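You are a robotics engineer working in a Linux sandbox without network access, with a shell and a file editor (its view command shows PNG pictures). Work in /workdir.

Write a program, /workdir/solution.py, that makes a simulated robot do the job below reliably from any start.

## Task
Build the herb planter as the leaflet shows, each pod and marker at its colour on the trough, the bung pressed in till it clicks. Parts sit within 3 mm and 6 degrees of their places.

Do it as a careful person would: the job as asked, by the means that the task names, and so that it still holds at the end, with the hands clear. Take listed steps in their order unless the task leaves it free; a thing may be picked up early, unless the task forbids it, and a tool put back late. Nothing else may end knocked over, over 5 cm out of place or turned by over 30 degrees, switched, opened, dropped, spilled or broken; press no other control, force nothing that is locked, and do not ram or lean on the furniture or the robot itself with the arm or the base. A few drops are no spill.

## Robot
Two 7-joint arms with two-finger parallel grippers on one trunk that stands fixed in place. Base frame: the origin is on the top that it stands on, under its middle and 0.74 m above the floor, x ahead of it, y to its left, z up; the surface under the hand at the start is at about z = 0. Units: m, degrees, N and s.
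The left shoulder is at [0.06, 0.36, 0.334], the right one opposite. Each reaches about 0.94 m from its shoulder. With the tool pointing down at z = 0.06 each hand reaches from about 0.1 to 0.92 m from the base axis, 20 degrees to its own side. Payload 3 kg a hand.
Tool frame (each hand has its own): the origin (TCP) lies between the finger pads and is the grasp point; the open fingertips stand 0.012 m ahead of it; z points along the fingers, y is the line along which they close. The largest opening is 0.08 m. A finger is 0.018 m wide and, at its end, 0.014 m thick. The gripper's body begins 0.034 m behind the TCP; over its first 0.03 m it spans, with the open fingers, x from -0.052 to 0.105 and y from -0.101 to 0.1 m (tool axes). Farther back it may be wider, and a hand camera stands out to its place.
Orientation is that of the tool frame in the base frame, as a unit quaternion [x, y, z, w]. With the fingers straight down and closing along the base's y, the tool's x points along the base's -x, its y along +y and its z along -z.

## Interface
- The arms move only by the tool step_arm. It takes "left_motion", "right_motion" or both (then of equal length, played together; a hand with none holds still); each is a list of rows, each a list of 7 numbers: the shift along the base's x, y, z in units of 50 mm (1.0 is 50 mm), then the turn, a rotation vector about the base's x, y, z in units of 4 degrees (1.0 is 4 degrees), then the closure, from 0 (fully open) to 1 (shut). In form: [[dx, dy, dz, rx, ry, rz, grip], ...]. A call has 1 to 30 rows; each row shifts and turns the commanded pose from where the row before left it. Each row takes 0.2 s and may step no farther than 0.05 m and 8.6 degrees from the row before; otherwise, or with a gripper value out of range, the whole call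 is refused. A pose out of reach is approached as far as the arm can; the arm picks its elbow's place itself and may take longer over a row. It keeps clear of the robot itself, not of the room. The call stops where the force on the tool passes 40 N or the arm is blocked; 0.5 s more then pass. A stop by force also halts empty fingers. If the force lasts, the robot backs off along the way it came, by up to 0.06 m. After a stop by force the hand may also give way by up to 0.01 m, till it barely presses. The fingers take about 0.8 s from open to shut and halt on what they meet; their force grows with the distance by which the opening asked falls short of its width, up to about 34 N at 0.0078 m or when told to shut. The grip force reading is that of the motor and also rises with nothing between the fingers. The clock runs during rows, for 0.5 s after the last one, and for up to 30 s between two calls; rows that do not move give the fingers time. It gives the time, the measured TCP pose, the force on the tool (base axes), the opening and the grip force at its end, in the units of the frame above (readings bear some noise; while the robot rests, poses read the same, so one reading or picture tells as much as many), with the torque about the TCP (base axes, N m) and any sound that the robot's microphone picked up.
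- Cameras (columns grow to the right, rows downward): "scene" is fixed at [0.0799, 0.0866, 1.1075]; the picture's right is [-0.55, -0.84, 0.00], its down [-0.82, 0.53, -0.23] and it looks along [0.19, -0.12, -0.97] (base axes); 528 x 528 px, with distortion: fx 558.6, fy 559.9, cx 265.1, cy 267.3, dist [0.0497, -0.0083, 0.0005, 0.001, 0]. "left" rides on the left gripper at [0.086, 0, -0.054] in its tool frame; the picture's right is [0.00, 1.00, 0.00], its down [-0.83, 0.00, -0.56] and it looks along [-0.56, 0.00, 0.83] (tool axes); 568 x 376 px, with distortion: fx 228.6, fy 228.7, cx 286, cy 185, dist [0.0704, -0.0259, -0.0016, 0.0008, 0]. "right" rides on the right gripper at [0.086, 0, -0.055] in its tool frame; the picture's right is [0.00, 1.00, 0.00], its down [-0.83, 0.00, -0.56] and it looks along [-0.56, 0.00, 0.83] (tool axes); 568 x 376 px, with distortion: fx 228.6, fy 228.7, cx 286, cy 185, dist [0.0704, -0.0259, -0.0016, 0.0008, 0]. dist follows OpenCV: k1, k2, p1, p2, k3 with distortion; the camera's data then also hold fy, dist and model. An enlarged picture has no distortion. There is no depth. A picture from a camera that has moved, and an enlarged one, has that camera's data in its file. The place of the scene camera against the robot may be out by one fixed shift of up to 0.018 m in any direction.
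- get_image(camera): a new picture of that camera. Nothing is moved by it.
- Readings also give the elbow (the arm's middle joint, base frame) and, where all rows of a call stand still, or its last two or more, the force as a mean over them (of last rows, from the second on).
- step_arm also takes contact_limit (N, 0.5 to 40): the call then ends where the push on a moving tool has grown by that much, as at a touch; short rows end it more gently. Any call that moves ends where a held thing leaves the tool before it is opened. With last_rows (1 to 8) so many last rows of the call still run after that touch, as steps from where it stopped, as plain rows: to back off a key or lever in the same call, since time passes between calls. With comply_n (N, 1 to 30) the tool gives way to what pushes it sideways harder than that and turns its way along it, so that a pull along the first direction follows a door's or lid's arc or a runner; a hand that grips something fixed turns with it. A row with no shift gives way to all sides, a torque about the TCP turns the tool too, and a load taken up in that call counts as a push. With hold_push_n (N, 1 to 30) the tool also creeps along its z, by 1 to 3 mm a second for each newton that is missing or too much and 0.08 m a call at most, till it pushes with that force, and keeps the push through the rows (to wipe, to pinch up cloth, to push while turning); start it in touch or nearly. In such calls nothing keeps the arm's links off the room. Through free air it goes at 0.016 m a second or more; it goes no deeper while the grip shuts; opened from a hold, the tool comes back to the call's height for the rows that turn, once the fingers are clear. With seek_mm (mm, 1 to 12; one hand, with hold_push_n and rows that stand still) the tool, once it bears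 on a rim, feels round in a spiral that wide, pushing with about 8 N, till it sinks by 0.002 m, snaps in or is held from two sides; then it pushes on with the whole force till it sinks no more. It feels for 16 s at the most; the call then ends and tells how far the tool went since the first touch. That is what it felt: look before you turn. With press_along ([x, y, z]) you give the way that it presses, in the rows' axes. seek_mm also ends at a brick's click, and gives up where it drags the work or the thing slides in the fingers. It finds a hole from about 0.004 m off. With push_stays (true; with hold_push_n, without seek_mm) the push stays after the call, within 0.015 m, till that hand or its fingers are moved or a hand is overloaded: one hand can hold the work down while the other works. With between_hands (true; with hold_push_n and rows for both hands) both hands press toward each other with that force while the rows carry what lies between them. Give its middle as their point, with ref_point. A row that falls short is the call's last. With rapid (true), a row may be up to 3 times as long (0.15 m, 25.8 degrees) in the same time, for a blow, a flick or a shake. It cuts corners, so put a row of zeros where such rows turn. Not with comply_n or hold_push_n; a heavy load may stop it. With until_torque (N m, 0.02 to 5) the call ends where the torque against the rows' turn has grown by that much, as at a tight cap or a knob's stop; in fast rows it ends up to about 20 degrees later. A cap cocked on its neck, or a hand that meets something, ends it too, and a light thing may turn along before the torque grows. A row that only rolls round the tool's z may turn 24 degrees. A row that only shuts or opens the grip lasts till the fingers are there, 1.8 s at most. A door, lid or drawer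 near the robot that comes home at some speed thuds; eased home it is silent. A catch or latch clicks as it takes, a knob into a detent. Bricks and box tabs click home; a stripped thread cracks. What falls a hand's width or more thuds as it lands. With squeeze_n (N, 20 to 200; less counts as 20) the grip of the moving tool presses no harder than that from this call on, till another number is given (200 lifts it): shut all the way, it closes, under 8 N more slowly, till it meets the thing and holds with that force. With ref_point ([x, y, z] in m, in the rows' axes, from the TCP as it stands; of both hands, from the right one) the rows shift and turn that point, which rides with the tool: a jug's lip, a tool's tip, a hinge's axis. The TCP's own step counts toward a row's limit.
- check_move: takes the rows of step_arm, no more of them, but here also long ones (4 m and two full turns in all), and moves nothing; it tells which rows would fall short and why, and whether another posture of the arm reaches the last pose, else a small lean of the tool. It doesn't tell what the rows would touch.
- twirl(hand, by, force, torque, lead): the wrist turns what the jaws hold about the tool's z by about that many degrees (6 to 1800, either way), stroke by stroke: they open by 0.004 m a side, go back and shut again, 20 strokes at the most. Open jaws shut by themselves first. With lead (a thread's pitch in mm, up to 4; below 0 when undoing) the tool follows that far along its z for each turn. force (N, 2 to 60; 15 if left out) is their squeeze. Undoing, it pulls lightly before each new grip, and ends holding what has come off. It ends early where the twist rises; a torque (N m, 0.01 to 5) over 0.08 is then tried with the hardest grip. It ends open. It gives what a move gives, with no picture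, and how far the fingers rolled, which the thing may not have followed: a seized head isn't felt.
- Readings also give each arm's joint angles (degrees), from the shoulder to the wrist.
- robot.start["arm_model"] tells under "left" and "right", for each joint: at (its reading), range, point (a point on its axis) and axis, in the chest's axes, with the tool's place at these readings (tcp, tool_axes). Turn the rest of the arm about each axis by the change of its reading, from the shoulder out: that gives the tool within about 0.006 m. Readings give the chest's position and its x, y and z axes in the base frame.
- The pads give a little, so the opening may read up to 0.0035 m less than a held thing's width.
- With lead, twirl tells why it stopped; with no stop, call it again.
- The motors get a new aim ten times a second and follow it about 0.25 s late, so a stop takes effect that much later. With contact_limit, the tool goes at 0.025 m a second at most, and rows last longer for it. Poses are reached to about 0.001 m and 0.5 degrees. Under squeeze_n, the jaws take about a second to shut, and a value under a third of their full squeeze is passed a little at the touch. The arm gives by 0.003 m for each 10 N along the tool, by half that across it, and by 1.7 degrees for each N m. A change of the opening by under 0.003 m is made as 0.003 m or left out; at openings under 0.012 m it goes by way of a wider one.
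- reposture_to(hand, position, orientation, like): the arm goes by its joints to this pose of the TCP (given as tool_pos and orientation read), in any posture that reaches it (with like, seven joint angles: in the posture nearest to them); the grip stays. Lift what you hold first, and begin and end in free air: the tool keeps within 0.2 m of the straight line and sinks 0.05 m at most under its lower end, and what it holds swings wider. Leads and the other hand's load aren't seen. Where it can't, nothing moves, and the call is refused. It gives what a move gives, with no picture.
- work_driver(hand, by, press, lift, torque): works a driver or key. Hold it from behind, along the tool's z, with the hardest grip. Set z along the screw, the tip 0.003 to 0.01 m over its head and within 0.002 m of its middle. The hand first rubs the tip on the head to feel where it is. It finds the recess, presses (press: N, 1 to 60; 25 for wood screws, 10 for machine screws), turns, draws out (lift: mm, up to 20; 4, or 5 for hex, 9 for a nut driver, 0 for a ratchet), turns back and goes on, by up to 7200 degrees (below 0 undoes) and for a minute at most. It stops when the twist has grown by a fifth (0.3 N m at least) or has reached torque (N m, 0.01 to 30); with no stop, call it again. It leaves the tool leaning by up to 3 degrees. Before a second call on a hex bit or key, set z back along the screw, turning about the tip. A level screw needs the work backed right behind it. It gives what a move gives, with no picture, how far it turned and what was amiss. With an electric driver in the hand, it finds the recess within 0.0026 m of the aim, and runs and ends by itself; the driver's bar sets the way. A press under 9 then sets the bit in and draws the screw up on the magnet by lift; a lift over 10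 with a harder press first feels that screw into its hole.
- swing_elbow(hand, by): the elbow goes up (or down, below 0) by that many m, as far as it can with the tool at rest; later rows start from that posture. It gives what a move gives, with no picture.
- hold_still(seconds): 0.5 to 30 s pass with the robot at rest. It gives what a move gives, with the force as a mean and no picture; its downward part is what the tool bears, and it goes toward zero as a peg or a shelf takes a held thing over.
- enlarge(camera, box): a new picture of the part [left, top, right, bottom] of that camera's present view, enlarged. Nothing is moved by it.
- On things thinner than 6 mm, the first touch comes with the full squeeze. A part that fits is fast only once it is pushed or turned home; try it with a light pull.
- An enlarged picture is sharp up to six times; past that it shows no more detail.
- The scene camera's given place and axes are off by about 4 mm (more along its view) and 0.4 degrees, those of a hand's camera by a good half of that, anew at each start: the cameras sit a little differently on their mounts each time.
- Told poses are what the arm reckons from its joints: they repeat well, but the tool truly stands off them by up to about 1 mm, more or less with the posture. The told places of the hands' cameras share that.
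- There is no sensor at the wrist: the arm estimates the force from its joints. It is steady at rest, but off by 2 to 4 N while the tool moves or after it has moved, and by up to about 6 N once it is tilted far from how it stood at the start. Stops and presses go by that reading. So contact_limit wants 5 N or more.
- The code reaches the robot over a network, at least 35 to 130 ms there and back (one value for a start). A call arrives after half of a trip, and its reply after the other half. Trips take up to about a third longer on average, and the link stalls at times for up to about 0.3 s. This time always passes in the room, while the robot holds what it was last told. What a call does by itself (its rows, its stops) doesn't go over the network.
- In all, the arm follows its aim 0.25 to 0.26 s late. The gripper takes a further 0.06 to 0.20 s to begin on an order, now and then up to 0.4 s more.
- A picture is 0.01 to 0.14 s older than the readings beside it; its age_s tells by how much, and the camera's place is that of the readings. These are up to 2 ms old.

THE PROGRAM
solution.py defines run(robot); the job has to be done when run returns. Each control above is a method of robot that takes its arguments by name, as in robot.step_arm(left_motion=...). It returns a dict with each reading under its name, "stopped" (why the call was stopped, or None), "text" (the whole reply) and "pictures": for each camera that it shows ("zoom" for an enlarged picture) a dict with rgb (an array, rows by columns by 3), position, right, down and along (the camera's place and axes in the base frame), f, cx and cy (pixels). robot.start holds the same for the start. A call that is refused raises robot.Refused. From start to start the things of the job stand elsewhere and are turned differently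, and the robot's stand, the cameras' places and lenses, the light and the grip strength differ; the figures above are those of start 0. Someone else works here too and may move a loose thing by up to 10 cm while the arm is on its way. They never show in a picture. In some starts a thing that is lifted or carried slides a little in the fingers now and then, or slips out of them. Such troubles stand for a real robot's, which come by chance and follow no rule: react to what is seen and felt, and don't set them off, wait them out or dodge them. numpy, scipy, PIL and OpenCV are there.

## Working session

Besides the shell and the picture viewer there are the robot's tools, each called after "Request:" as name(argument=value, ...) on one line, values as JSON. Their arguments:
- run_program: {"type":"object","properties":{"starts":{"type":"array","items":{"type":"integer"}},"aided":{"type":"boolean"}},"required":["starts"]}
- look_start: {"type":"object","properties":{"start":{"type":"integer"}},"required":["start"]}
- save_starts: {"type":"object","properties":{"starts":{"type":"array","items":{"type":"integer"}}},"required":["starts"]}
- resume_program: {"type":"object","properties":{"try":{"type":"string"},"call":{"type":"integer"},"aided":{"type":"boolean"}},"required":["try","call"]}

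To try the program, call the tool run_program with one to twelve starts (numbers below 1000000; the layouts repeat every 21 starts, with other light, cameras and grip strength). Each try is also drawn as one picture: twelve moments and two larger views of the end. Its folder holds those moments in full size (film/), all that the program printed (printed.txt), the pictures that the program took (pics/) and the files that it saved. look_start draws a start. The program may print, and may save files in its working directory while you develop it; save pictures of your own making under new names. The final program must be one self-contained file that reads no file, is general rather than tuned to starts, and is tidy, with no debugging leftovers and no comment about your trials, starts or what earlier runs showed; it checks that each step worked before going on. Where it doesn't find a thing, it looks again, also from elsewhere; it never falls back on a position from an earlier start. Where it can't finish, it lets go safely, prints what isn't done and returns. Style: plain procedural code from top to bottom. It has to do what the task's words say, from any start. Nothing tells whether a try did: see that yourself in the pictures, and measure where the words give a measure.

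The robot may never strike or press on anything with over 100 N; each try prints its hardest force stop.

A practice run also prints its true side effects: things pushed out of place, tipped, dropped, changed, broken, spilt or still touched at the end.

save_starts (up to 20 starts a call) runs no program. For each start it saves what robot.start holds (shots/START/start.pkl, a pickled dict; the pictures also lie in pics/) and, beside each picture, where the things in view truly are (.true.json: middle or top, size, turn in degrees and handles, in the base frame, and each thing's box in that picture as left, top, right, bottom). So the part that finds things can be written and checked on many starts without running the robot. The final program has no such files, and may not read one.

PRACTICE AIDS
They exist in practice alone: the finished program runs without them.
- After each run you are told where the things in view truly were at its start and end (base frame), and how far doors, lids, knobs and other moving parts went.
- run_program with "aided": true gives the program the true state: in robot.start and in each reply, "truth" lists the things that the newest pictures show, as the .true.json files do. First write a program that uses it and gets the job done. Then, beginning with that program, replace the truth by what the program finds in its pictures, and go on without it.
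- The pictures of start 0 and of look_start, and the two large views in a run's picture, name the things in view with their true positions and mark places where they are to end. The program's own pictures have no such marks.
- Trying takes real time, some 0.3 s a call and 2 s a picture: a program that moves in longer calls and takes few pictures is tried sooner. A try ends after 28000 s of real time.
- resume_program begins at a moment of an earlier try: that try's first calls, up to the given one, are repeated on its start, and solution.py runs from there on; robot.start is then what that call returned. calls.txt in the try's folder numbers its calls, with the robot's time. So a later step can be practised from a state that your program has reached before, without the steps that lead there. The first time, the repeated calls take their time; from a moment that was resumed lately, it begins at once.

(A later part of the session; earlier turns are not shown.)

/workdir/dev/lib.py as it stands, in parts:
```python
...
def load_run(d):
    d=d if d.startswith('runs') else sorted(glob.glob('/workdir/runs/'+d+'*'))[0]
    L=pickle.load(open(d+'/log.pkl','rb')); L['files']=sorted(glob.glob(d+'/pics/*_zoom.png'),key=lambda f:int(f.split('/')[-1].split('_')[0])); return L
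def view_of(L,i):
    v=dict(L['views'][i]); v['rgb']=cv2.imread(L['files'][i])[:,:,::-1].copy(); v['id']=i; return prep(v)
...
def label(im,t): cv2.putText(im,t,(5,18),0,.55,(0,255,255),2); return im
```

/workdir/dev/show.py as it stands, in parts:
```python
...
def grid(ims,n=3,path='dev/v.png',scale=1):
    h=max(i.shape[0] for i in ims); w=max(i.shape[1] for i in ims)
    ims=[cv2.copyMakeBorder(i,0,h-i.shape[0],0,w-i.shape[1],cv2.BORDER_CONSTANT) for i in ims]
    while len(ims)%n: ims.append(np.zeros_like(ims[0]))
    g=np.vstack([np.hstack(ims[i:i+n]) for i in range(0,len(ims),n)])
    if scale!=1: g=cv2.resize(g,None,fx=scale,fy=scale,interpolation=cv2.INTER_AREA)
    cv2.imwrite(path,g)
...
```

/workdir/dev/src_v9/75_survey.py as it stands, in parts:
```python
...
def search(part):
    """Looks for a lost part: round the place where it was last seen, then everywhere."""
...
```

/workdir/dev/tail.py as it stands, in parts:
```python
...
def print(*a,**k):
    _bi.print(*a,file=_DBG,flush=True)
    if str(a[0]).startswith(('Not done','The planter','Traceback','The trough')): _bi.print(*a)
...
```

Request:
run_program(starts=[150,172,153,155,156,158,159,161,164,165])

```text
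start 150: the program ran to its end; ended at 1072 s after 540 calls; force stops 0; side effects: none; picture: runs/060_start150/film.png
truly, at the start (base frame, m): herb planter trough middle [0.362, 0.001, 0.041], turned -89.0 degrees; pot plate middle [0.248, -0.002, 0.018], turned -89.0 degrees; pot basket middle [0.248, -0.241, 0.038], turned 85.0 degrees; seedling dome middle [0.24, -0.349, 0.037], turned -83.0 degrees; basil pod middle [0.338, 0.225, 0.042], turned -89.0 degrees; basil marker middle [0.302, 0.289, 0.034], turned -89.0 degrees; pot basket middle [0.351, -0.211, 0.038], turned -97.0 degrees; seedling dome middle [0.368, -0.329, 0.037], turned -89.0 degrees; thyme pod middle [0.482, 0.238, 0.042], turned -60.0 degrees; thyme marker middle [0.357, 0.291, 0.034], turned -89.0 degrees; pot basket middle [0.438, -0.255, 0.038], turned 8.0 degrees; seedling dome middle [0.521, -0.367, 0.034], turned -23.0 degrees; chives pod middle [0.213, 0.228, 0.042], turned -39.0 degrees; chives marker middle [0.247, 0.288, 0.034], turned -89.0 degrees; gauge tube middle [0.26, 0.353, 0.052], turned -89.0 degrees; level float middle [0.325, 0.355, 0.06], turned -89.0 degrees
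truly, at the end (base frame, m): herb planter trough middle [0.361, 0.001, 0.041], turned -89.0 degrees; pot plate middle [0.369, 0.002, 0.074], turned -89.0 degrees; pot basket middle [0.371, -0.065, 0.063], turned 105.0 degrees; seedling dome middle [0.372, -0.065, 0.108], turned -3.0 degrees; basil pod middle [0.367, 0.067, 0.071], turned -37.0 degrees; basil marker middle [0.321, 0.066, 0.079], turned -89.0 degrees; pot basket middle [0.369, 0.001, 0.063], turned -90.0 degrees; seedling dome middle [0.369, 0.002, 0.108], turned -10.0 degrees; thyme pod middle [0.369, 0.002, 0.071], turned -153.0 degrees; thyme marker middle [0.322, 0.0, 0.079], turned -89.0 degrees; pot basket middle [0.367, 0.067, 0.063], turned 63.0 degrees; seedling dome middle [0.366, 0.067, 0.108], turned 73.0 degrees; chives pod middle [0.371, -0.064, 0.071], turned -90.0 degrees; chives marker middle [0.324, -0.065, 0.079], turned -89.0 degrees; gauge tube middle [0.334, -0.12, 0.06], turned -32.0 degrees; level float middle [0.334, -0.121, 0.068], turned 113.0 degrees
The planter is built.

start 172: the program ran to its end; ended at 1625 s after 727 calls; force stops 1, the hardest at 40 N; side effects: none; picture: runs/060_start172/film.png
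truly, at the start (base frame, m): herb planter trough middle [0.308, -0.08, 0.041], turned -90.0 degrees; pot plate middle [0.194, -0.08, 0.018], turned -90.0 degrees; pot basket middle [0.22, -0.325, 0.038], turned -173.0 degrees; seedling dome middle [0.161, -0.44, 0.037], turned 2.0 degrees; basil pod middle [0.29, 0.145, 0.042], turned -90.0 degrees; basil marker middle [0.255, 0.21, 0.034], turned -90.0 degrees; pot basket middle [0.307, -0.315, 0.038], turned -90.0 degrees; seedling dome middle [0.269, -0.481, 0.034], turned -12.0 degrees; thyme pod middle [0.441, 0.188, 0.042], turned 0.0 degrees; thyme marker middle [0.31, 0.21, 0.034], turned -90.0 degrees; pot basket middle [0.383, -0.302, 0.038], turned -65.0 degrees; seedling dome middle [0.446, -0.415, 0.037], turned 79.0 degrees; chives pod middle [0.197, 0.086, 0.042], turned 35.0 degrees; chives marker middle [0.2, 0.21, 0.034], turned -90.0 degrees; gauge tube middle [0.215, 0.275, 0.052], turned -90.0 degrees; level float middle [0.28, 0.275, 0.06], turned -90.0 degrees
truly, at the end (base frame, m): herb planter trough middle [0.307, -0.08, 0.041], turned -90.0 degrees; pot plate middle [0.315, -0.08, 0.074], turned -90.0 degrees; pot basket middle [0.315, -0.079, 0.063], turned -126.0 degrees; seedling dome middle [0.315, -0.147, 0.108], turned -5.0 degrees; basil pod middle [0.316, -0.013, 0.071], turned -89.0 degrees; basil marker middle [0.268, -0.014, 0.079], turned -91.0 degrees; pot basket middle [0.316, -0.014, 0.063], turned -83.0 degrees; seedling dome middle [0.39, -0.002, 0.035], turned 159.0 degrees; thyme pod middle [0.316, -0.079, 0.071], turned -72.0 degrees; thyme marker middle [0.268, -0.08, 0.079], turned -90.0 degrees; pot basket middle [0.315, -0.146, 0.063], turned 52.0 degrees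; seedling dome middle [0.315, -0.013, 0.108], turned 132.0 degrees; chives pod middle [0.316, -0.146, 0.071], turned 41.0 degrees; chives marker middle [0.268, -0.146, 0.079], turned -90.0 degrees; gauge tube middle [0.276, -0.201, 0.06], turned -92.0 degrees; level float middle [0.276, -0.201, 0.068], turned 110.0 degrees
The planter is built.

start 153: the program ran to its end; ended at 1137 s after 564 calls; force stops 0; side effects: none; picture: runs/060_start153/film.png
truly, at the start (base frame, m): herb planter trough middle [0.289, -0.176, 0.041], turned -87.0 degrees; pot plate middle [0.157, -0.114, 0.018], turned -88.0 degrees; pot basket middle [0.186, -0.359, 0.038], turned 76.0 degrees; seedling dome middle [0.22, -0.564, 0.037], turned -2.0 degrees; basil pod middle [0.26, 0.048, 0.042], turned -87.0 degrees; basil marker middle [0.222, 0.111, 0.034], turned -87.0 degrees; pot basket middle [0.3, -0.41, 0.038], turned -87.0 degrees; seedling dome middle [0.305, -0.505, 0.037], turned -87.0 degrees; thyme pod middle [0.405, 0.064, 0.042], turned -14.0 degrees; thyme marker middle [0.277, 0.114, 0.034], turned -87.0 degrees; pot basket middle [0.439, -0.386, 0.038], turned -69.0 degrees; seedling dome middle [0.413, -0.538, 0.037], turned -24.0 degrees; chives pod middle [0.185, 0.044, 0.042], turned -87.0 degrees; chives marker middle [0.167, 0.109, 0.034], turned -87.0 degrees; gauge tube middle [0.179, 0.174, 0.052], turned -87.0 degrees; level float middle [0.244, 0.178, 0.06], turned -87.0 degrees
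truly, at the end (base frame, m): herb planter trough middle [0.29, -0.176, 0.041], turned -87.0 degrees; pot plate middle [0.298, -0.175, 0.074], turned -87.0 degrees; pot basket middle [0.301, -0.241, 0.063], turned 141.0 degrees; seedling dome middle [0.302, -0.24, 0.108], turned 72.0 degrees; basil pod middle [0.295, -0.109, 0.071], turned -95.0 degrees; basil marker middle [0.248, -0.112, 0.079], turned -87.0 degrees; pot basket middle [0.298, -0.175, 0.063], turned -75.0 degrees; seedling dome middle [0.298, -0.174, 0.108], turned -17.0 degrees; thyme pod middle [0.298, -0.174, 0.071], turned -84.0 degrees; thyme marker middle [0.251, -0.178, 0.079], turned -87.0 degrees; pot basket middle [0.295, -0.11, 0.063], turned -35.0 degrees; seedling dome middle [0.296, -0.11, 0.108], turned 55.0 degrees; chives pod middle [0.302, -0.241, 0.071], turned -128.0 degrees; chives marker middle [0.254, -0.243, 0.079], turned -87.0 degrees; gauge tube middle [0.265, -0.298, 0.06], turned 106.0 degrees; level float middle [0.265, -0.298, 0.068], turned -26.0 degrees
The planter is built.

start 155: the program ran to its end; ended at 1174 s after 601 calls; force stops 1, the hardest at 40 N; side effects: none; picture: runs/060_start155/film.png
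truly, at the start (base frame, m): herb planter trough middle [0.354, -0.04, 0.041], turned -87.0 degrees; pot plate middle [0.24, -0.046, 0.018], turned -87.0 degrees; pot basket middle [0.263, -0.272, 0.038], turned -34.0 degrees; seedling dome middle [0.227, -0.433, 0.033], turned 88.0 degrees; basil pod middle [0.288, 0.164, 0.042], turned -133.0 degrees; basil marker middle [0.285, 0.247, 0.034], turned -87.0 degrees; pot basket middle [0.376, -0.298, 0.038], turned 88.0 degrees; seedling dome middle [0.371, -0.408, 0.037], turned -134.0 degrees; thyme pod middle [0.473, 0.17, 0.042], turned 17.0 degrees; thyme marker middle [0.34, 0.25, 0.034], turned -87.0 degrees; pot basket middle [0.457, -0.27, 0.038], turned -87.0 degrees; seedling dome middle [0.495, -0.399, 0.037], turned -59.0 degrees; chives pod middle [0.226, 0.124, 0.042], turned 90.0 degrees; chives marker middle [0.23, 0.244, 0.034], turned -87.0 degrees; gauge tube middle [0.241, 0.309, 0.052], turned -87.0 degrees; level float middle [0.306, 0.313, 0.06], turned -87.0 degrees
truly, at the end (base frame, m): herb planter trough middle [0.353, -0.04, 0.041], turned -87.0 degrees; pot plate middle [0.362, -0.04, 0.074], turned -87.0 degrees; pot basket middle [0.365, -0.106, 0.063], turned -19.0 degrees; seedling dome middle [0.365, -0.107, 0.108], turned 127.0 degrees; basil pod middle [0.358, 0.026, 0.071], turned -142.0 degrees; basil marker middle [0.311, 0.024, 0.079], turned -87.0 degrees; pot basket middle [0.362, -0.04, 0.063], turned 158.0 degrees; seedling dome middle [0.361, -0.039, 0.108], turned -39.0 degrees; thyme pod middle [0.361, -0.039, 0.071], turned -38.0 degrees; thyme marker middle [0.314, -0.042, 0.079], turned -87.0 degrees; pot basket middle [0.358, 0.026, 0.063], turned -57.0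 degrees; seedling dome middle [0.359, 0.026, 0.108], turned -30.0 degrees; chives pod middle [0.364, -0.106, 0.071], turned 34.0 degrees; chives marker middle [0.318, -0.108, 0.079], turned -87.0 degrees; gauge tube middle [0.329, -0.163, 0.06], turned -13.0 degrees; level float middle [0.33, -0.163, 0.068], turned 103.0 degrees
The planter is built.

start 156: the program ran to its end; ended at 1139 s after 568 calls; force stops 0; side effects: none; picture: runs/060_start156/film.png
truly, at the start (base frame, m): herb planter trough middle [0.362, -0.175, 0.041], turned -89.0 degrees; pot plate middle [0.248, -0.177, 0.018], turned -89.0 degrees; pot basket middle [0.181, -0.42, 0.022], turned -41.0 degrees; seedling dome middle [0.284, -0.525, 0.037], turned -95.0 degrees; basil pod middle [0.341, 0.05, 0.042], turned -89.0 degrees; basil marker middle [0.305, 0.114, 0.034], turned -89.0 degrees; pot basket middle [0.351, -0.409, 0.038], turned -129.0 degrees; seedling dome middle [0.366, -0.547, 0.037], turned -8.0 degrees; thyme pod middle [0.469, 0.028, 0.042], turned 80.0 degrees; thyme marker middle [0.36, 0.115, 0.034], turned -89.0 degrees; pot basket middle [0.456, -0.409, 0.038], turned -89.0 degrees; seedling dome middle [0.515, -0.523, 0.037], turned 16.0 degrees; chives pod middle [0.17, -0.035, 0.016], turned -92.0 degrees; chives marker middle [0.25, 0.114, 0.034], turned -89.0 degrees; gauge tube middle [0.265, 0.179, 0.052], turned -89.0 degrees; level float middle [0.33, 0.18, 0.06], turned -89.0 degrees
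truly, at the end (base frame, m): herb planter trough middle [0.362, -0.175, 0.041], turned -89.0 degrees; pot plate middle [0.37, -0.175, 0.074], turned -89.0 degrees; pot basket middle [0.371, -0.24, 0.063], turned 78.0 degrees; seedling dome middle [0.37, -0.24, 0.108], turned -50.0 degrees; basil pod middle [0.369, -0.109, 0.071], turned -102.0 degrees; basil marker middle [0.322, -0.11, 0.079], turned -89.0 degrees; pot basket middle [0.37, -0.175, 0.063], turned -67.0 degrees; seedling dome middle [0.369, -0.174, 0.108], turned 35.0 degrees; thyme pod middle [0.369, -0.175, 0.071], turned 30.0 degrees; thyme marker middle [0.323, -0.176, 0.079], turned -89.0 degrees; pot basket middle [0.369, -0.108, 0.063], turned -59.0 degrees; seedling dome middle [0.369, -0.108, 0.108], turned 53.0 degrees; chives pod middle [0.371, -0.24, 0.071], turned -169.0 degrees; chives marker middle [0.324, -0.241, 0.079], turned -89.0 degrees; gauge tube middle [0.333, -0.296, 0.06], turned 40.0 degrees; level float middle [0.334, -0.296, 0.068], turned 151.0 degrees
The planter is built.

start 158: the program ran to its end; ended at 1568 s after 714 calls; force stops 0; side effects: hp post1 on the floor; picture: runs/060_start158/film.png
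truly, at the start (base frame, m): herb planter trough middle [0.352, -0.138, 0.041], turned -88.0 degrees; pot plate middle [0.238, -0.142, 0.018], turned -88.0 degrees; pot basket middle [0.195, -0.36, 0.032], turned 68.0 degrees; seedling dome middle [0.236, -0.485, 0.037], turned -44.0 degrees; basil pod middle [0.326, 0.086, 0.042], turned -88.0 degrees; basil marker middle [0.289, 0.15, 0.034], turned -88.0 degrees; pot basket middle [0.36, -0.373, 0.038], turned -88.0 degrees; seedling dome middle [0.328, -0.45, 0.037], turned 167.0 degrees; thyme pod middle [0.487, 0.135, 0.042], turned -33.0 degrees; thyme marker middle [0.344, 0.152, 0.034], turned -88.0 degrees; pot basket middle [0.448, -0.349, 0.038], turned 30.0 degrees; seedling dome middle [0.491, -0.464, 0.037], turned -177.0 degrees; chives pod middle [0.239, 0.047, 0.042], turned 84.0 degrees; chives marker middle [0.234, 0.148, 0.034], turned -88.0 degrees; gauge tube middle [0.247, 0.214, 0.052], turned -88.0 degrees; level float middle [0.312, 0.216, 0.06], turned -88.0 degrees
truly, at the end (base frame, m): herb planter trough middle [0.352, -0.138, 0.041], turned -88.0 degrees; pot plate middle [0.36, -0.137, 0.074], turned -88.0 degrees; pot basket middle [0.363, -0.203, 0.063], turned -109.0 degrees; seedling dome middle [0.362, -0.203, 0.108], turned 57.0 degrees; basil pod middle [0.357, -0.072, 0.071], turned -112.0 degrees; basil marker middle [0.311, -0.073, 0.079], turned -88.0 degrees; pot basket middle [0.36, -0.138, 0.063], turned -37.0 degrees; seedling dome middle [0.36, -0.138, 0.108], turned -157.0 degrees; thyme pod middle [0.36, -0.138, 0.071], turned -45.0 degrees; thyme marker middle [0.313, -0.139, 0.079], turned -88.0 degrees; pot basket middle [0.358, -0.072, 0.063], turned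 57.0 degrees; seedling dome middle [0.357, -0.073, 0.108], turned -97.0 degrees; chives pod middle [0.363, -0.203, 0.071], turned 111.0 degrees; chives marker middle [0.315, -0.205, 0.079], turned -88.0 degrees; gauge tube middle [0.327, -0.259, 0.06], turned 36.0 degrees; level float middle [0.327, -0.259, 0.068], turned -100.0 degrees
Not done: post, bar.

start 159: the program ran to its end; ended at 1098 s after 536 calls; force stops 0; side effects: none; picture: runs/060_start159/film.png
truly, at the start (base frame, m): herb planter trough middle [0.31, -0.137, 0.041], turned -90.0 degrees; pot plate middle [0.154, -0.081, 0.017], turned -111.0 degrees; pot basket middle [0.216, -0.372, 0.038], turned -90.0 degrees; seedling dome middle [0.173, -0.494, 0.037], turned -143.0 degrees; basil pod middle [0.258, 0.097, 0.042], turned 166.0 degrees; basil marker middle [0.257, 0.153, 0.034], turned -90.0 degrees; pot basket middle [0.308, -0.372, 0.038], turned -90.0 degrees; seedling dome middle [0.293, -0.51, 0.037], turned -44.0 degrees; thyme pod middle [0.417, 0.093, 0.042], turned 3.0 degrees; thyme marker middle [0.312, 0.153, 0.034], turned -90.0 degrees; pot basket middle [0.422, -0.348, 0.038], turned 10.0 degrees; seedling dome middle [0.443, -0.544, 0.032], turned -10.0 degrees; chives pod middle [0.112, 0.122, 0.016], turned 89.0 degrees; chives marker middle [0.202, 0.153, 0.034], turned -90.0 degrees; gauge tube middle [0.217, 0.218, 0.052], turned -90.0 degrees; level float middle [0.282, 0.218, 0.06], turned -90.0 degrees
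truly, at the end (base frame, m): herb planter trough middle [0.31, -0.139, 0.041], turned -90.0 degrees; pot plate middle [0.319, -0.14, 0.074], turned -90.0 degrees; pot basket middle [0.318, -0.206, 0.063], turned -40.0 degrees; seedling dome middle [0.318, -0.205, 0.108], turned -74.0 degrees; basil pod middle [0.319, -0.073, 0.071], turned 128.0 degrees; basil marker middle [0.272, -0.073, 0.079], turned -90.0 degrees; pot basket middle [0.319, -0.14, 0.063], turned -67.0 degrees; seedling dome middle [0.319, -0.139, 0.108], turned 19.0 degrees; thyme pod middle [0.319, -0.139, 0.071], turned -1.0 degrees; thyme marker middle [0.272, -0.14, 0.079], turned -90.0 degrees; pot basket middle [0.319, -0.073, 0.063], turned 61.0 degrees; seedling dome middle [0.319, -0.073, 0.108], turned -7.0 degrees; chives pod middle [0.319, -0.205, 0.071], turned 70.0 degrees; chives marker middle [0.272, -0.206, 0.079], turned -90.0 degrees; gauge tube middle [0.281, -0.26, 0.06], turned 29.0 degrees; level float middle [0.281, -0.261, 0.068], turned 126.0 degrees
The planter is built.

start 161: the program ran to its end; ended at 1020 s after 515 calls; force stops 0; side effects: none; picture: runs/060_start161/film.png
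truly, at the start (base frame, m): herb planter trough middle [0.364, -0.124, 0.041], turned -89.0 degrees; pot plate middle [0.224, -0.118, 0.018], turned 70.0 degrees; pot basket middle [0.27, -0.339, 0.038], turned 84.0 degrees; basil pod middle [0.343, 0.101, 0.042], turned -89.0 degrees; basil marker middle [0.308, 0.165, 0.034], turned -89.0 degrees; seedling dome middle [0.349, -0.46, 0.037], turned -58.0 degrees; thyme pod middle [0.418, 0.102, 0.042], turned -89.0 degrees; thyme marker middle [0.363, 0.166, 0.034], turned -89.0 degrees; pot basket middle [0.492, -0.341, 0.038], turned 175.0 degrees; seedling dome middle [0.407, -0.343, 0.037], turned -70.0 degrees; chives pod middle [0.171, 0.071, 0.017], turned 104.0 degrees; chives marker middle [0.253, 0.165, 0.034], turned -89.0 degrees; gauge tube middle [0.267, 0.23, 0.052], turned -89.0 degrees; level float middle [0.332, 0.231, 0.06], turned -89.0 degrees; lamp post middle [0.433, 0.167, 0.095], turned -89.0 degrees; lamp post middle [0.432, 0.232, 0.095], turned -89.0 degrees
truly, at the end (base frame, m): herb planter trough middle [0.364, -0.124, 0.041], turned -89.0 degrees; pot plate middle [0.372, -0.123, 0.074], turned 91.0 degrees; pot basket middle [0.372, -0.124, 0.063], turned 143.0 degrees; seedling dome middle [0.373, -0.19, 0.108], turned -88.0 degrees; basil pod middle [0.371, -0.057, 0.071], turned -127.0 degrees; basil marker middle [0.324, -0.058, 0.079], turned -89.0 degrees; pot basket middle [0.373, -0.19, 0.063], turned 38.0 degrees; seedling dome middle [0.372, -0.123, 0.108], turned -8.0 degrees; thyme pod middle [0.372, -0.123, 0.071], turned -100.0 degrees; thyme marker middle [0.325, -0.125, 0.079], turned -89.0 degrees; pot basket middle [0.371, -0.058, 0.063], turned 179.0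 degrees; seedling dome middle [0.371, -0.058, 0.108], turned -44.0 degrees; chives pod middle [0.372, -0.189, 0.071], turned 53.0 degrees; chives marker middle [0.326, -0.19, 0.079], turned -89.0 degrees; gauge tube middle [0.335, -0.245, 0.06], turned 106.0 degrees; level float middle [0.336, -0.245, 0.068], turned 60.0 degrees
The planter is built.

start 164: the program ran to its end; ended at 1217 s after 568 calls; force stops 1, the hardest at 40 N; side effects: none; picture: runs/060_start164/film.png
truly, at the start (base frame, m): herb planter trough middle [0.358, -0.149, 0.041], turned -91.0 degrees; pot plate middle [0.244, -0.146, 0.018], turned -91.0 degrees; pot basket middle [0.259, -0.381, 0.038], turned -91.0 degrees; seedling dome middle [0.255, -0.51, 0.037], turned 43.0 degrees; basil pod middle [0.389, 0.048, 0.042], turned -10.0 degrees; basil marker middle [0.311, 0.143, 0.034], turned -91.0 degrees; pot basket middle [0.351, -0.383, 0.038], turned -91.0 degrees; seedling dome middle [0.349, -0.478, 0.037], turned -91.0 degrees; thyme pod middle [0.453, 0.068, 0.042], turned 147.0 degrees; thyme marker middle [0.366, 0.141, 0.034], turned -91.0 degrees; pot basket middle [0.443, -0.386, 0.038], turned -91.0 degrees; seedling dome middle [0.512, -0.472, 0.035], turned -25.0 degrees; chives pod middle [0.27, 0.078, 0.042], turned -91.0 degrees; chives marker middle [0.256, 0.144, 0.034], turned -91.0 degrees; gauge tube middle [0.273, 0.208, 0.052], turned -91.0 degrees; level float middle [0.338, 0.207, 0.06], turned -91.0 degrees
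truly, at the end (base frame, m): herb planter trough middle [0.358, -0.148, 0.041], turned -91.0 degrees; pot plate middle [0.366, -0.149, 0.074], turned -91.0 degrees; pot basket middle [0.364, -0.214, 0.063], turned -26.0 degrees; seedling dome middle [0.366, -0.148, 0.108], turned -79.0 degrees; basil pod middle [0.368, -0.083, 0.071], turned -16.0 degrees; basil marker middle [0.32, -0.081, 0.079], turned -91.0 degrees; pot basket middle [0.366, -0.149, 0.063], turned -17.0 degrees; seedling dome middle [0.368, -0.083, 0.108], turned -27.0 degrees; thyme pod middle [0.366, -0.149, 0.071], turned 102.0 degrees; thyme marker middle [0.319, -0.147, 0.079], turned -92.0 degrees; pot basket middle [0.368, -0.083, 0.063], turned -55.0 degrees; seedling dome middle [0.364, -0.214, 0.108], turned 170.0 degrees; chives pod middle [0.365, -0.215, 0.071], turned -114.0 degrees; chives marker middle [0.317, -0.213, 0.079], turned -91.0 degrees; gauge tube middle [0.325, -0.269, 0.06], turned -61.0 degrees; level float middle [0.325, -0.269, 0.068], turned -51.0 degrees
The planter is built.

start 165: the program ran to its end; ended at 1043 s after 503 calls; force stops 0; side effects: none; picture: runs/060_start165/film.png
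truly, at the start (base frame, m): herb planter trough middle [0.288, -0.087, 0.041], turned -88.0 degrees; pot plate middle [0.174, -0.09, 0.018], turned -88.0 degrees; pot basket middle [0.196, -0.314, 0.038], turned -35.0 degrees; seedling dome middle [0.169, -0.438, 0.037], turned 62.0 degrees; basil pod middle [0.264, 0.137, 0.042], turned -88.0 degrees; basil marker middle [0.227, 0.201, 0.034], turned -88.0 degrees; pot basket middle [0.294, -0.322, 0.038], turned -88.0 degrees; seedling dome middle [0.313, -0.445, 0.037], turned -91.0 degrees; thyme pod middle [0.421, 0.184, 0.042], turned -63.0 degrees; thyme marker middle [0.282, 0.203, 0.034], turned -88.0 degrees; pot basket middle [0.386, -0.319, 0.038], turned -88.0 degrees; seedling dome middle [0.401, -0.462, 0.037], turned -7.0 degrees; chives pod middle [0.189, 0.135, 0.042], turned -88.0 degrees; chives marker middle [0.172, 0.2, 0.034], turned -88.0 degrees; gauge tube middle [0.185, 0.265, 0.052], turned -88.0 degrees; level float middle [0.25, 0.267, 0.06], turned -88.0 degrees
truly, at the end (base frame, m): herb planter trough middle [0.287, -0.086, 0.041], turned -89.0 degrees; pot plate middle [0.296, -0.087, 0.074], turned -89.0 degrees; pot basket middle [0.298, -0.152, 0.063], turned 15.0 degrees; seedling dome middle [0.297, -0.152, 0.108], turned 64.0 degrees; basil pod middle [0.293, -0.02, 0.071], turned -115.0 degrees; basil marker middle [0.247, -0.022, 0.079], turned -89.0 degrees; pot basket middle [0.296, -0.086, 0.063], turned -83.0 degrees; seedling dome middle [0.296, -0.086, 0.108], turned -48.0 degrees; thyme pod middle [0.295, -0.087, 0.071], turned -60.0 degrees; thyme marker middle [0.248, -0.087, 0.079], turned -89.0 degrees; pot basket middle [0.294, -0.02, 0.063], turned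 -69.0 degrees; seedling dome middle [0.294, -0.02, 0.108], turned 71.0 degrees; chives pod middle [0.297, -0.152, 0.071], turned -80.0 degrees; chives marker middle [0.25, -0.154, 0.079], turned 91.0 degrees; gauge tube middle [0.261, -0.208, 0.06], turned -49.0 degrees; level float middle [0.26, -0.208, 0.068], turned 117.0 degrees
The planter is built.
```

```bash
cd /workdir && md5sum solution.py dev/final_v9.py && for d in runs/060_*; do echo "--- $d"; grep -E "Setback|NO PLAN|NO ROUTE|regain|set down|thud|Error|LOST|Not done|leant|blocked|STAGE" $d/debug.txt | cut -c1-125 | uniq -c | cut -c6-; done
```

```text
9940c51c996ee78dc587b45977c79f1f  solution.py
c2d5f59255703c51b9f3c0ca200ad8cb  dev/final_v9.py
--- runs/060_start150
 1 [ 655 113] == bung: left cost 53 lean 37 yaw -168 at [ 167. -166.   21.  180.  177.] STAGE (21s)
 1 Setback: the bung has to be taken another way.
 1 Setback: the bung has turned in the fingers.
 2 Setback: the bung cannot be put there as it is held.
 1 [ 763 122] set down
--- runs/060_start153
 1 Setback: the yellow marker has turned in the fingers.
 2 Setback: the yellow marker cannot be put there as it is held.
 1 [ 672 106] set down
 1 Setback: the yellow marker has turned in the fingers.
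 1 [ 744 123] == bung: left cost 66 lean 24 yaw 176 at [ 165. -255.   11.    0.   61.] STAGE (15s)
--- runs/060_start155
 1 Setback: the basket is not where it was.
 1 Setback: the basket has slipped out of the fingers.
 1 [ 745 129] == bung: left cost 38 lean 0 yaw 6 at [ 191. -213.   14.   90.  -84.] STAGE (20s)
 1 Setback: the bung has turned in the fingers.
 2 Setback: the bung cannot be put there as it is held.
 1 [ 854 139] set down
--- runs/060_start156
 1 Setback: the fingers did not close on the basket.
 1 Setback: the basket is not where it was.
 1 [ 260  46] == basket: right cost 67 lean 43 yaw -163 at [ 209. -416.   17.   79.  -83.] STAGE (24s)
 1 [ 465  72] == yellow pod: right cost 44 lean 20 yaw 2 at [201. -35.  14.  85. -88.] STAGE (21s)
--- runs/060_start158
 1 [ 203  37] == basket: left cost 52 lean 27 yaw 3 at [ 206. -360.    7.   26.  -87.] STAGE (12s)
 1 Setback: the post has slipped out of the fingers.
 1 [1182 186]      stopped: stopped (left hand): the held thing left the tool {'heard': 'thud', 'stopped (left hand)': 'the held
 1 [1184 186]      stopped: None {'heard': 'thud, thud'}
15 Setback: the post is nowhere to be seen.
 1 Not done: post, bar.
--- runs/060_start159
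 1 [ 345  58] == yellow pod: right cost 52 lean 39 yaw 171 at [142. 120.  13.  84. -90.] STAGE (25s)
 1 [ 727 113] == bung: left cost 48 lean 2 yaw -10 at [ 205. -307.   11.    0.  155.] STAGE (14s)
--- runs/060_start161
 1 [ 334  58] == yellow pod: left cost 46 lean 15 yaw 14 at [202.  76.  13.  84. -78.] STAGE (21s)
--- runs/060_start164
 1     plate 0.68 | basket 0.53 | basket 0.44 | basket 0.38 | green pod 0.47 | purple pod 0.46 | yellow pod 0.62 | dome 0.53 | d
 1 Setback: the tube stuck 52 mm short of its seat.
--- runs/060_start165
 1 [ 620 101] == tube: right cost 27 lean 22 yaw -30 at [185. 267.   9.   0. -45.] STAGE (18s)
--- runs/060_start172
 1 Setback: the basket is not where it was.
 1 Setback: the dome has slipped out of the fingers.
 1 [ 590  92]      stopped: stopped (right hand): the held thing left the tool {'heard': 'thud', 'stopped (right hand)': 'the he
 1 Setback: the dome has slipped out of the fingers.
 1 [1041 161] == tube: right cost 26 lean 15 yaw -42 at [214. 274.  10.   0.  18.] STAGE (23s)
 1 [1157 172] == bung: left cost 96 lean 30 yaw 55 at [ 117. -251.   20.  180.   10.] STAGE (27s)
 1 Setback: the bar is not where it was.
```

```bash
cd /workdir && awk '/== post/{c++} c>=1' runs/060_start158/debug.txt | cut -c1-190 | head -48
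```

```text
[ 846 133] == post: left cost 8 lean 0 yaw 113 at [413. 155.  11.   0.   8.]  (1s)
[ 857 134]    refit 0.37 (was 0.80) [ 1.14 -0.85 -1.02] tilt 0.1 free 0.37/0.3
[ 863 135]    refit 0.43 (was 0.80) [0.25 0.04 0.04] tilt 0.0 free 0.43/0.2
[ 873 135]    held 13.9 [ 0.52  0.27  0.34  0.1  -0.21 -0.08]
[ 878 137]    in hand 0.68 bottom [ 0.58 -0.07 -0.14] top [-0.6   0.35 -0.14] turn [0.14 0.4  0.  ] 
[ 878 137]    trough 0.75 [-1.35 -0.11 -0.15  0.13]
[ 881 139]    in hand 0.65 bottom [0.02 0.02 0.01] top [-0.01 -0.01  0.01] turn [-0.01  0.01 -0.  ] 
[ 881 139]    trough 0.80 [-0.13 -0.05  0.16  0.03]
[ 889 139]    sink left -0.6 F [0.7 0.8 3.5] off [-0.2  -0.52] at [148.68   7.82  17.42] open 13.9
[ 892 140]    trough 0.87 [ 0.08 -0.11  0.01  0.09]
[ 892 140]    confirm 0.82 [ 0.08 -1.17 -0.57 -0.28  0.26 -0.  ] 
[ 892 140] == post: left cost 4 lean 0 yaw 147 at [410. 219.  11.   0.  12.]  (0s)
[ 898 141]    refit 0.43 (was 0.87) [ 2.03  0.04 -1.53] tilt 0.0 free 0.43/0.5
[ 902 142]    refit 0.49 (was 0.87) [-0.19  0.03  0.32] tilt 0.0 free 0.48/0.2
Setback: the post has slipped out of the fingers.
[ 912 142] search post [411.93 219.73 100.4 ]
[ 930 148]   examine post [414. 224.  13.   1. -62.] 0.35 -> False
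[1115 178]   found False
[1115 178] search post [411.93 219.73 100.4 ]
[1158 184]   examine post [ 428.  181.   12.   10. -165.] 0.31 -> False
[1182 186]      stopped: stopped (left hand): the held thing left the tool {'heard': 'thud', 'stopped (left hand)': 'the held thing left the tool; the commanded pose is now the measured one'
[1182 186]    reposture True [ 30. -25. -80. 110.   0. 105. -30.] [ 23. -18. -27. 126. -16.  87. -83.]
[1184 186]      stopped: None {'heard': 'thud, thud'}
[1186 188]    margins [] own -2
[1334 214]   found False
Setback: the post is nowhere to be seen.
[1334 214] search post [411.93 219.73 100.4 ]
[1536 248]   found False
Setback: the post is nowhere to be seen.
Setback: the post is nowhere to be seen.
Setback: the post is nowhere to be seen.
Setback: the post is nowhere to be seen.
Setback: the post is nowhere to be seen.
Setback: the post is nowhere to be seen.
Setback: the post is nowhere to be seen.
Setback: the post is nowhere to be seen.
Setback: the post is nowhere to be seen.
Setback: the post is nowhere to be seen.
Setback: the post is nowhere to be seen.
Setback: the post is nowhere to be seen.
Setback: the post is nowhere to be seen.
Setback: the post is nowhere to be seen.
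Not done: post, bar.
cpu 522
```

```bash
cd /workdir && export OMP_NUM_THREADS=1; python3 - <<'EOF'
exec(open('/workdir/dev/lib.py').read())
import re
L=load_run('runs/060_start158'); last=None
for n,t,_ in L['events']:
    m=re.search(r'\bt: ([\d.]+)',t)
    if m and 900<float(m.group(1))<1190 and 'left_opening' in t:
        o=re.search(r'left_opening: ([\d.]+)',t).group(1); 
        if o!=last: print(m.group(1),n,o,re.search(r'left_gripper_force: ([\d.]+)',t).group(1),re.search(r'left_tool_pos: (.*)',t).group(1))
        last=o
ims=[label(view_of(L,i)['rgb'][::-1,::-1,::-1].copy(),'%d %s'%(i,L['views'][i].get('hand'))) for i in (141,142,144,146)]
grid(ims,2,scale=0.8)
EOF
sed -n 1,75p src/20_parts.py
```

```text
902.9 141 0.024 0.0 [0.4132, 0.2193, 0.1832]
908.5 142 0.0138 21.4 [0.4128, 0.2194, 0.1592]
912.9 142 0.0066 34.1 [0.4131, 0.2201, 0.2496]
993.5 152 0.0065 33.8 [0.2548, -0.0831, 0.2722]
1084.0 168 0.0066 34.1 [0.3113, 0.6979, 0.4033]
1182.1 186 0.0 26.3 [0.4595, 0.4468, 0.3754]
# ---------------------------------------------------------------- the kit

HERBS = ('green', 'purple', 'yellow')
TOP = 72.0
MAT_TOP = 10.0
PITCH = 66.0
POST_PLACES = [(148, 8), (-148, 8)]


def slab(length, width, bottom, top, x=0, y=0):
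    return box([x - length / 2, y - width / 2, bottom], [x + length / 2, y + width / 2, top])


def hole(radius, height, x=0, y=0):
    return 'mark', drum(radius, height - 0.02, height + 0.02, x, y)


# Each kind of part as coloured pieces, standing upright on its own origin. A mark is drawn on a face.
PIECES = {
    'trough': [('trough', slab(330, 105, TOP - 0.1, TOP)), ('mark', slab(200.7, 58.7, TOP, TOP + 0.02, 0, 8)),
               hole(7.18, TOP, -148, 8), hole(7.18, TOP, 148, 8),
               hole(10.9, TOP, -121, -30), hole(10.07, TOP, 121, -30),
               *[('mark', slab(12.5, 4.5, TOP, TOP + 0.02, k * PITCH, -39)) for k in (-1, 0, 1)]],
    'plate': [('cream', slab(199.8, 57.6, 0, 15))] + [hole(21.4, z, k * PITCH) for k in (-1, 0, 1) for z in (0, 15)],
    'basket': [('black', drum(25.9, 47, 55)), ('black', drum(16.95, 0, 47, top_radius=21)), hole(19.45, 55)],
    'dome': [('cream', drum(8, 39, 51.6)), ('cream', drum(8, 51.6, 53, top_radius=6.5)), ('clear', drum(29.5, 0, 34)),
             ('clear', drum(29.5, 34, 39, top_radius=24))],
    'bung': [('orange', drum(13.75, 8, 19.6)), ('orange', drum(13.75, 19.6, 20.6, top_radius=12.75)),
             ('orange', drum(10.6, 1.5, 8)), ('orange', drum(9.1, 0, 1.5, top_radius=10.6))],
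    'tube': [('teal', drum(7.2, 0, 84)), ('glass', drum(9.8, 0.3, 83.7))],
    'float': [('red', drum(6.3, 80.2, 100)), ('red', drum(4.1, 78, 80.2, top_radius=6.3)), ('red', drum(2.4, 22, 78)),
              ('white', drum(6.7, 1, 22)), ('white', drum(5.7, 0, 1, top_radius=6.7))],
    'post': [('wood', drum(7, 2, 158)), ('wood', drum(5.5, 0, 2, top_radius=7)), ('wood', drum(4, 158, 168.5)),
             ('wood', drum(4, 168.5, 170, top_radius=2.7))],
    'bar': [('white', slab(330, 32, 0, 13)), ('mark', slab(240, 8, 13.4, 13.42)),
            *[hole(4.57, z, x) for x in (-148, 148) for z in (0, 13)]],
}
for herb in HERBS:
    PIECES[herb + ' pod'] = [(herb, drum(17.4, 54, 62)), (herb, drum(17.4, 62, 63, top_radius=16.3)),
                             ('brown', drum(17.38, 43, 54)), ('brown', drum(13.6, 1, 43, top_radius=17.38)),
                             ('brown', drum(12.5, 0, 1, top_radius=13.6))]
    PIECES[herb + ' marker'] = [(herb, slab(33.8, 3.5, 16.25, 45.8)), (herb, slab(12, 3.5, 0.2, 16.25))]


def solids_of(kind):
    return [solid for colour, solid in PIECES[kind] if colour != 'mark']


@lru_cache(None)
def corners_of(kind):
    """The corners of the box that just holds a part."""
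    halves = [(at[:3, 3], size if shape == 'box' else np.array([size[:2].max(), size[:2].max(), size[2]]))
              for shape, at, size in solids_of(kind)]
    ends = np.min([middle - half for middle, half in halves], 0), np.max([middle + half for middle, half in halves], 0)
    return np.array([[ends[i][0], ends[j][1], ends[k][2]] for i in (0, 1) for j in (0, 1) for k in (0, 1)])


def middle_of(kind):
    return corners_of(kind).mean(0)


def span_of(kind):
    return np.ptp(corners_of(kind), axis=0).max()


# The mat, the stands of the lamp bar, the holders and what stands in them, in the frame of the trough as it is found.
GROUND = [box([-400, -141, -5], [385, 158, MAT_TOP])] + [slab(14, 24, 10, 48, u, 117.3) for u in (-125, 125)]
HOLDERS = [drum(13, 10, 28, -290, 72), drum(13, 10, 28, -355, 72),
           drum(12, 10, 28, -355, -28), drum(15, 10, 28, -355, -93),
           *[slab(42, 14, 10, 27, -290, v) for v in (2, -53, -108)],
           *[drum(22, 10, 19, -225, v) for v in (-92.5, -17.5, 57.5)]]
HOLDER_PLACES = {'post': [(-290, 72, 10), (-355, 72, 10)], 'float': [(-355, -28, 10)], 'tube': [(-355, -93, 10)],
                 'marker': [(-290, v, 11) for v in (2, -53, -108)], 'bar': [(0, 117.3, 49)]}
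TROUGH_WALLS = [box([-165, -52.5, 0], [165, -21.4, TOP]), box([-165, 37.4, 0], [165, 52.5, TOP]), slab(330, 105, 0, 18),
                box([-165, -52.5, 0], [-100.4, 52.5, TOP]), box([100.4, -52.5, 0], [165, 52.5, TOP])]
```

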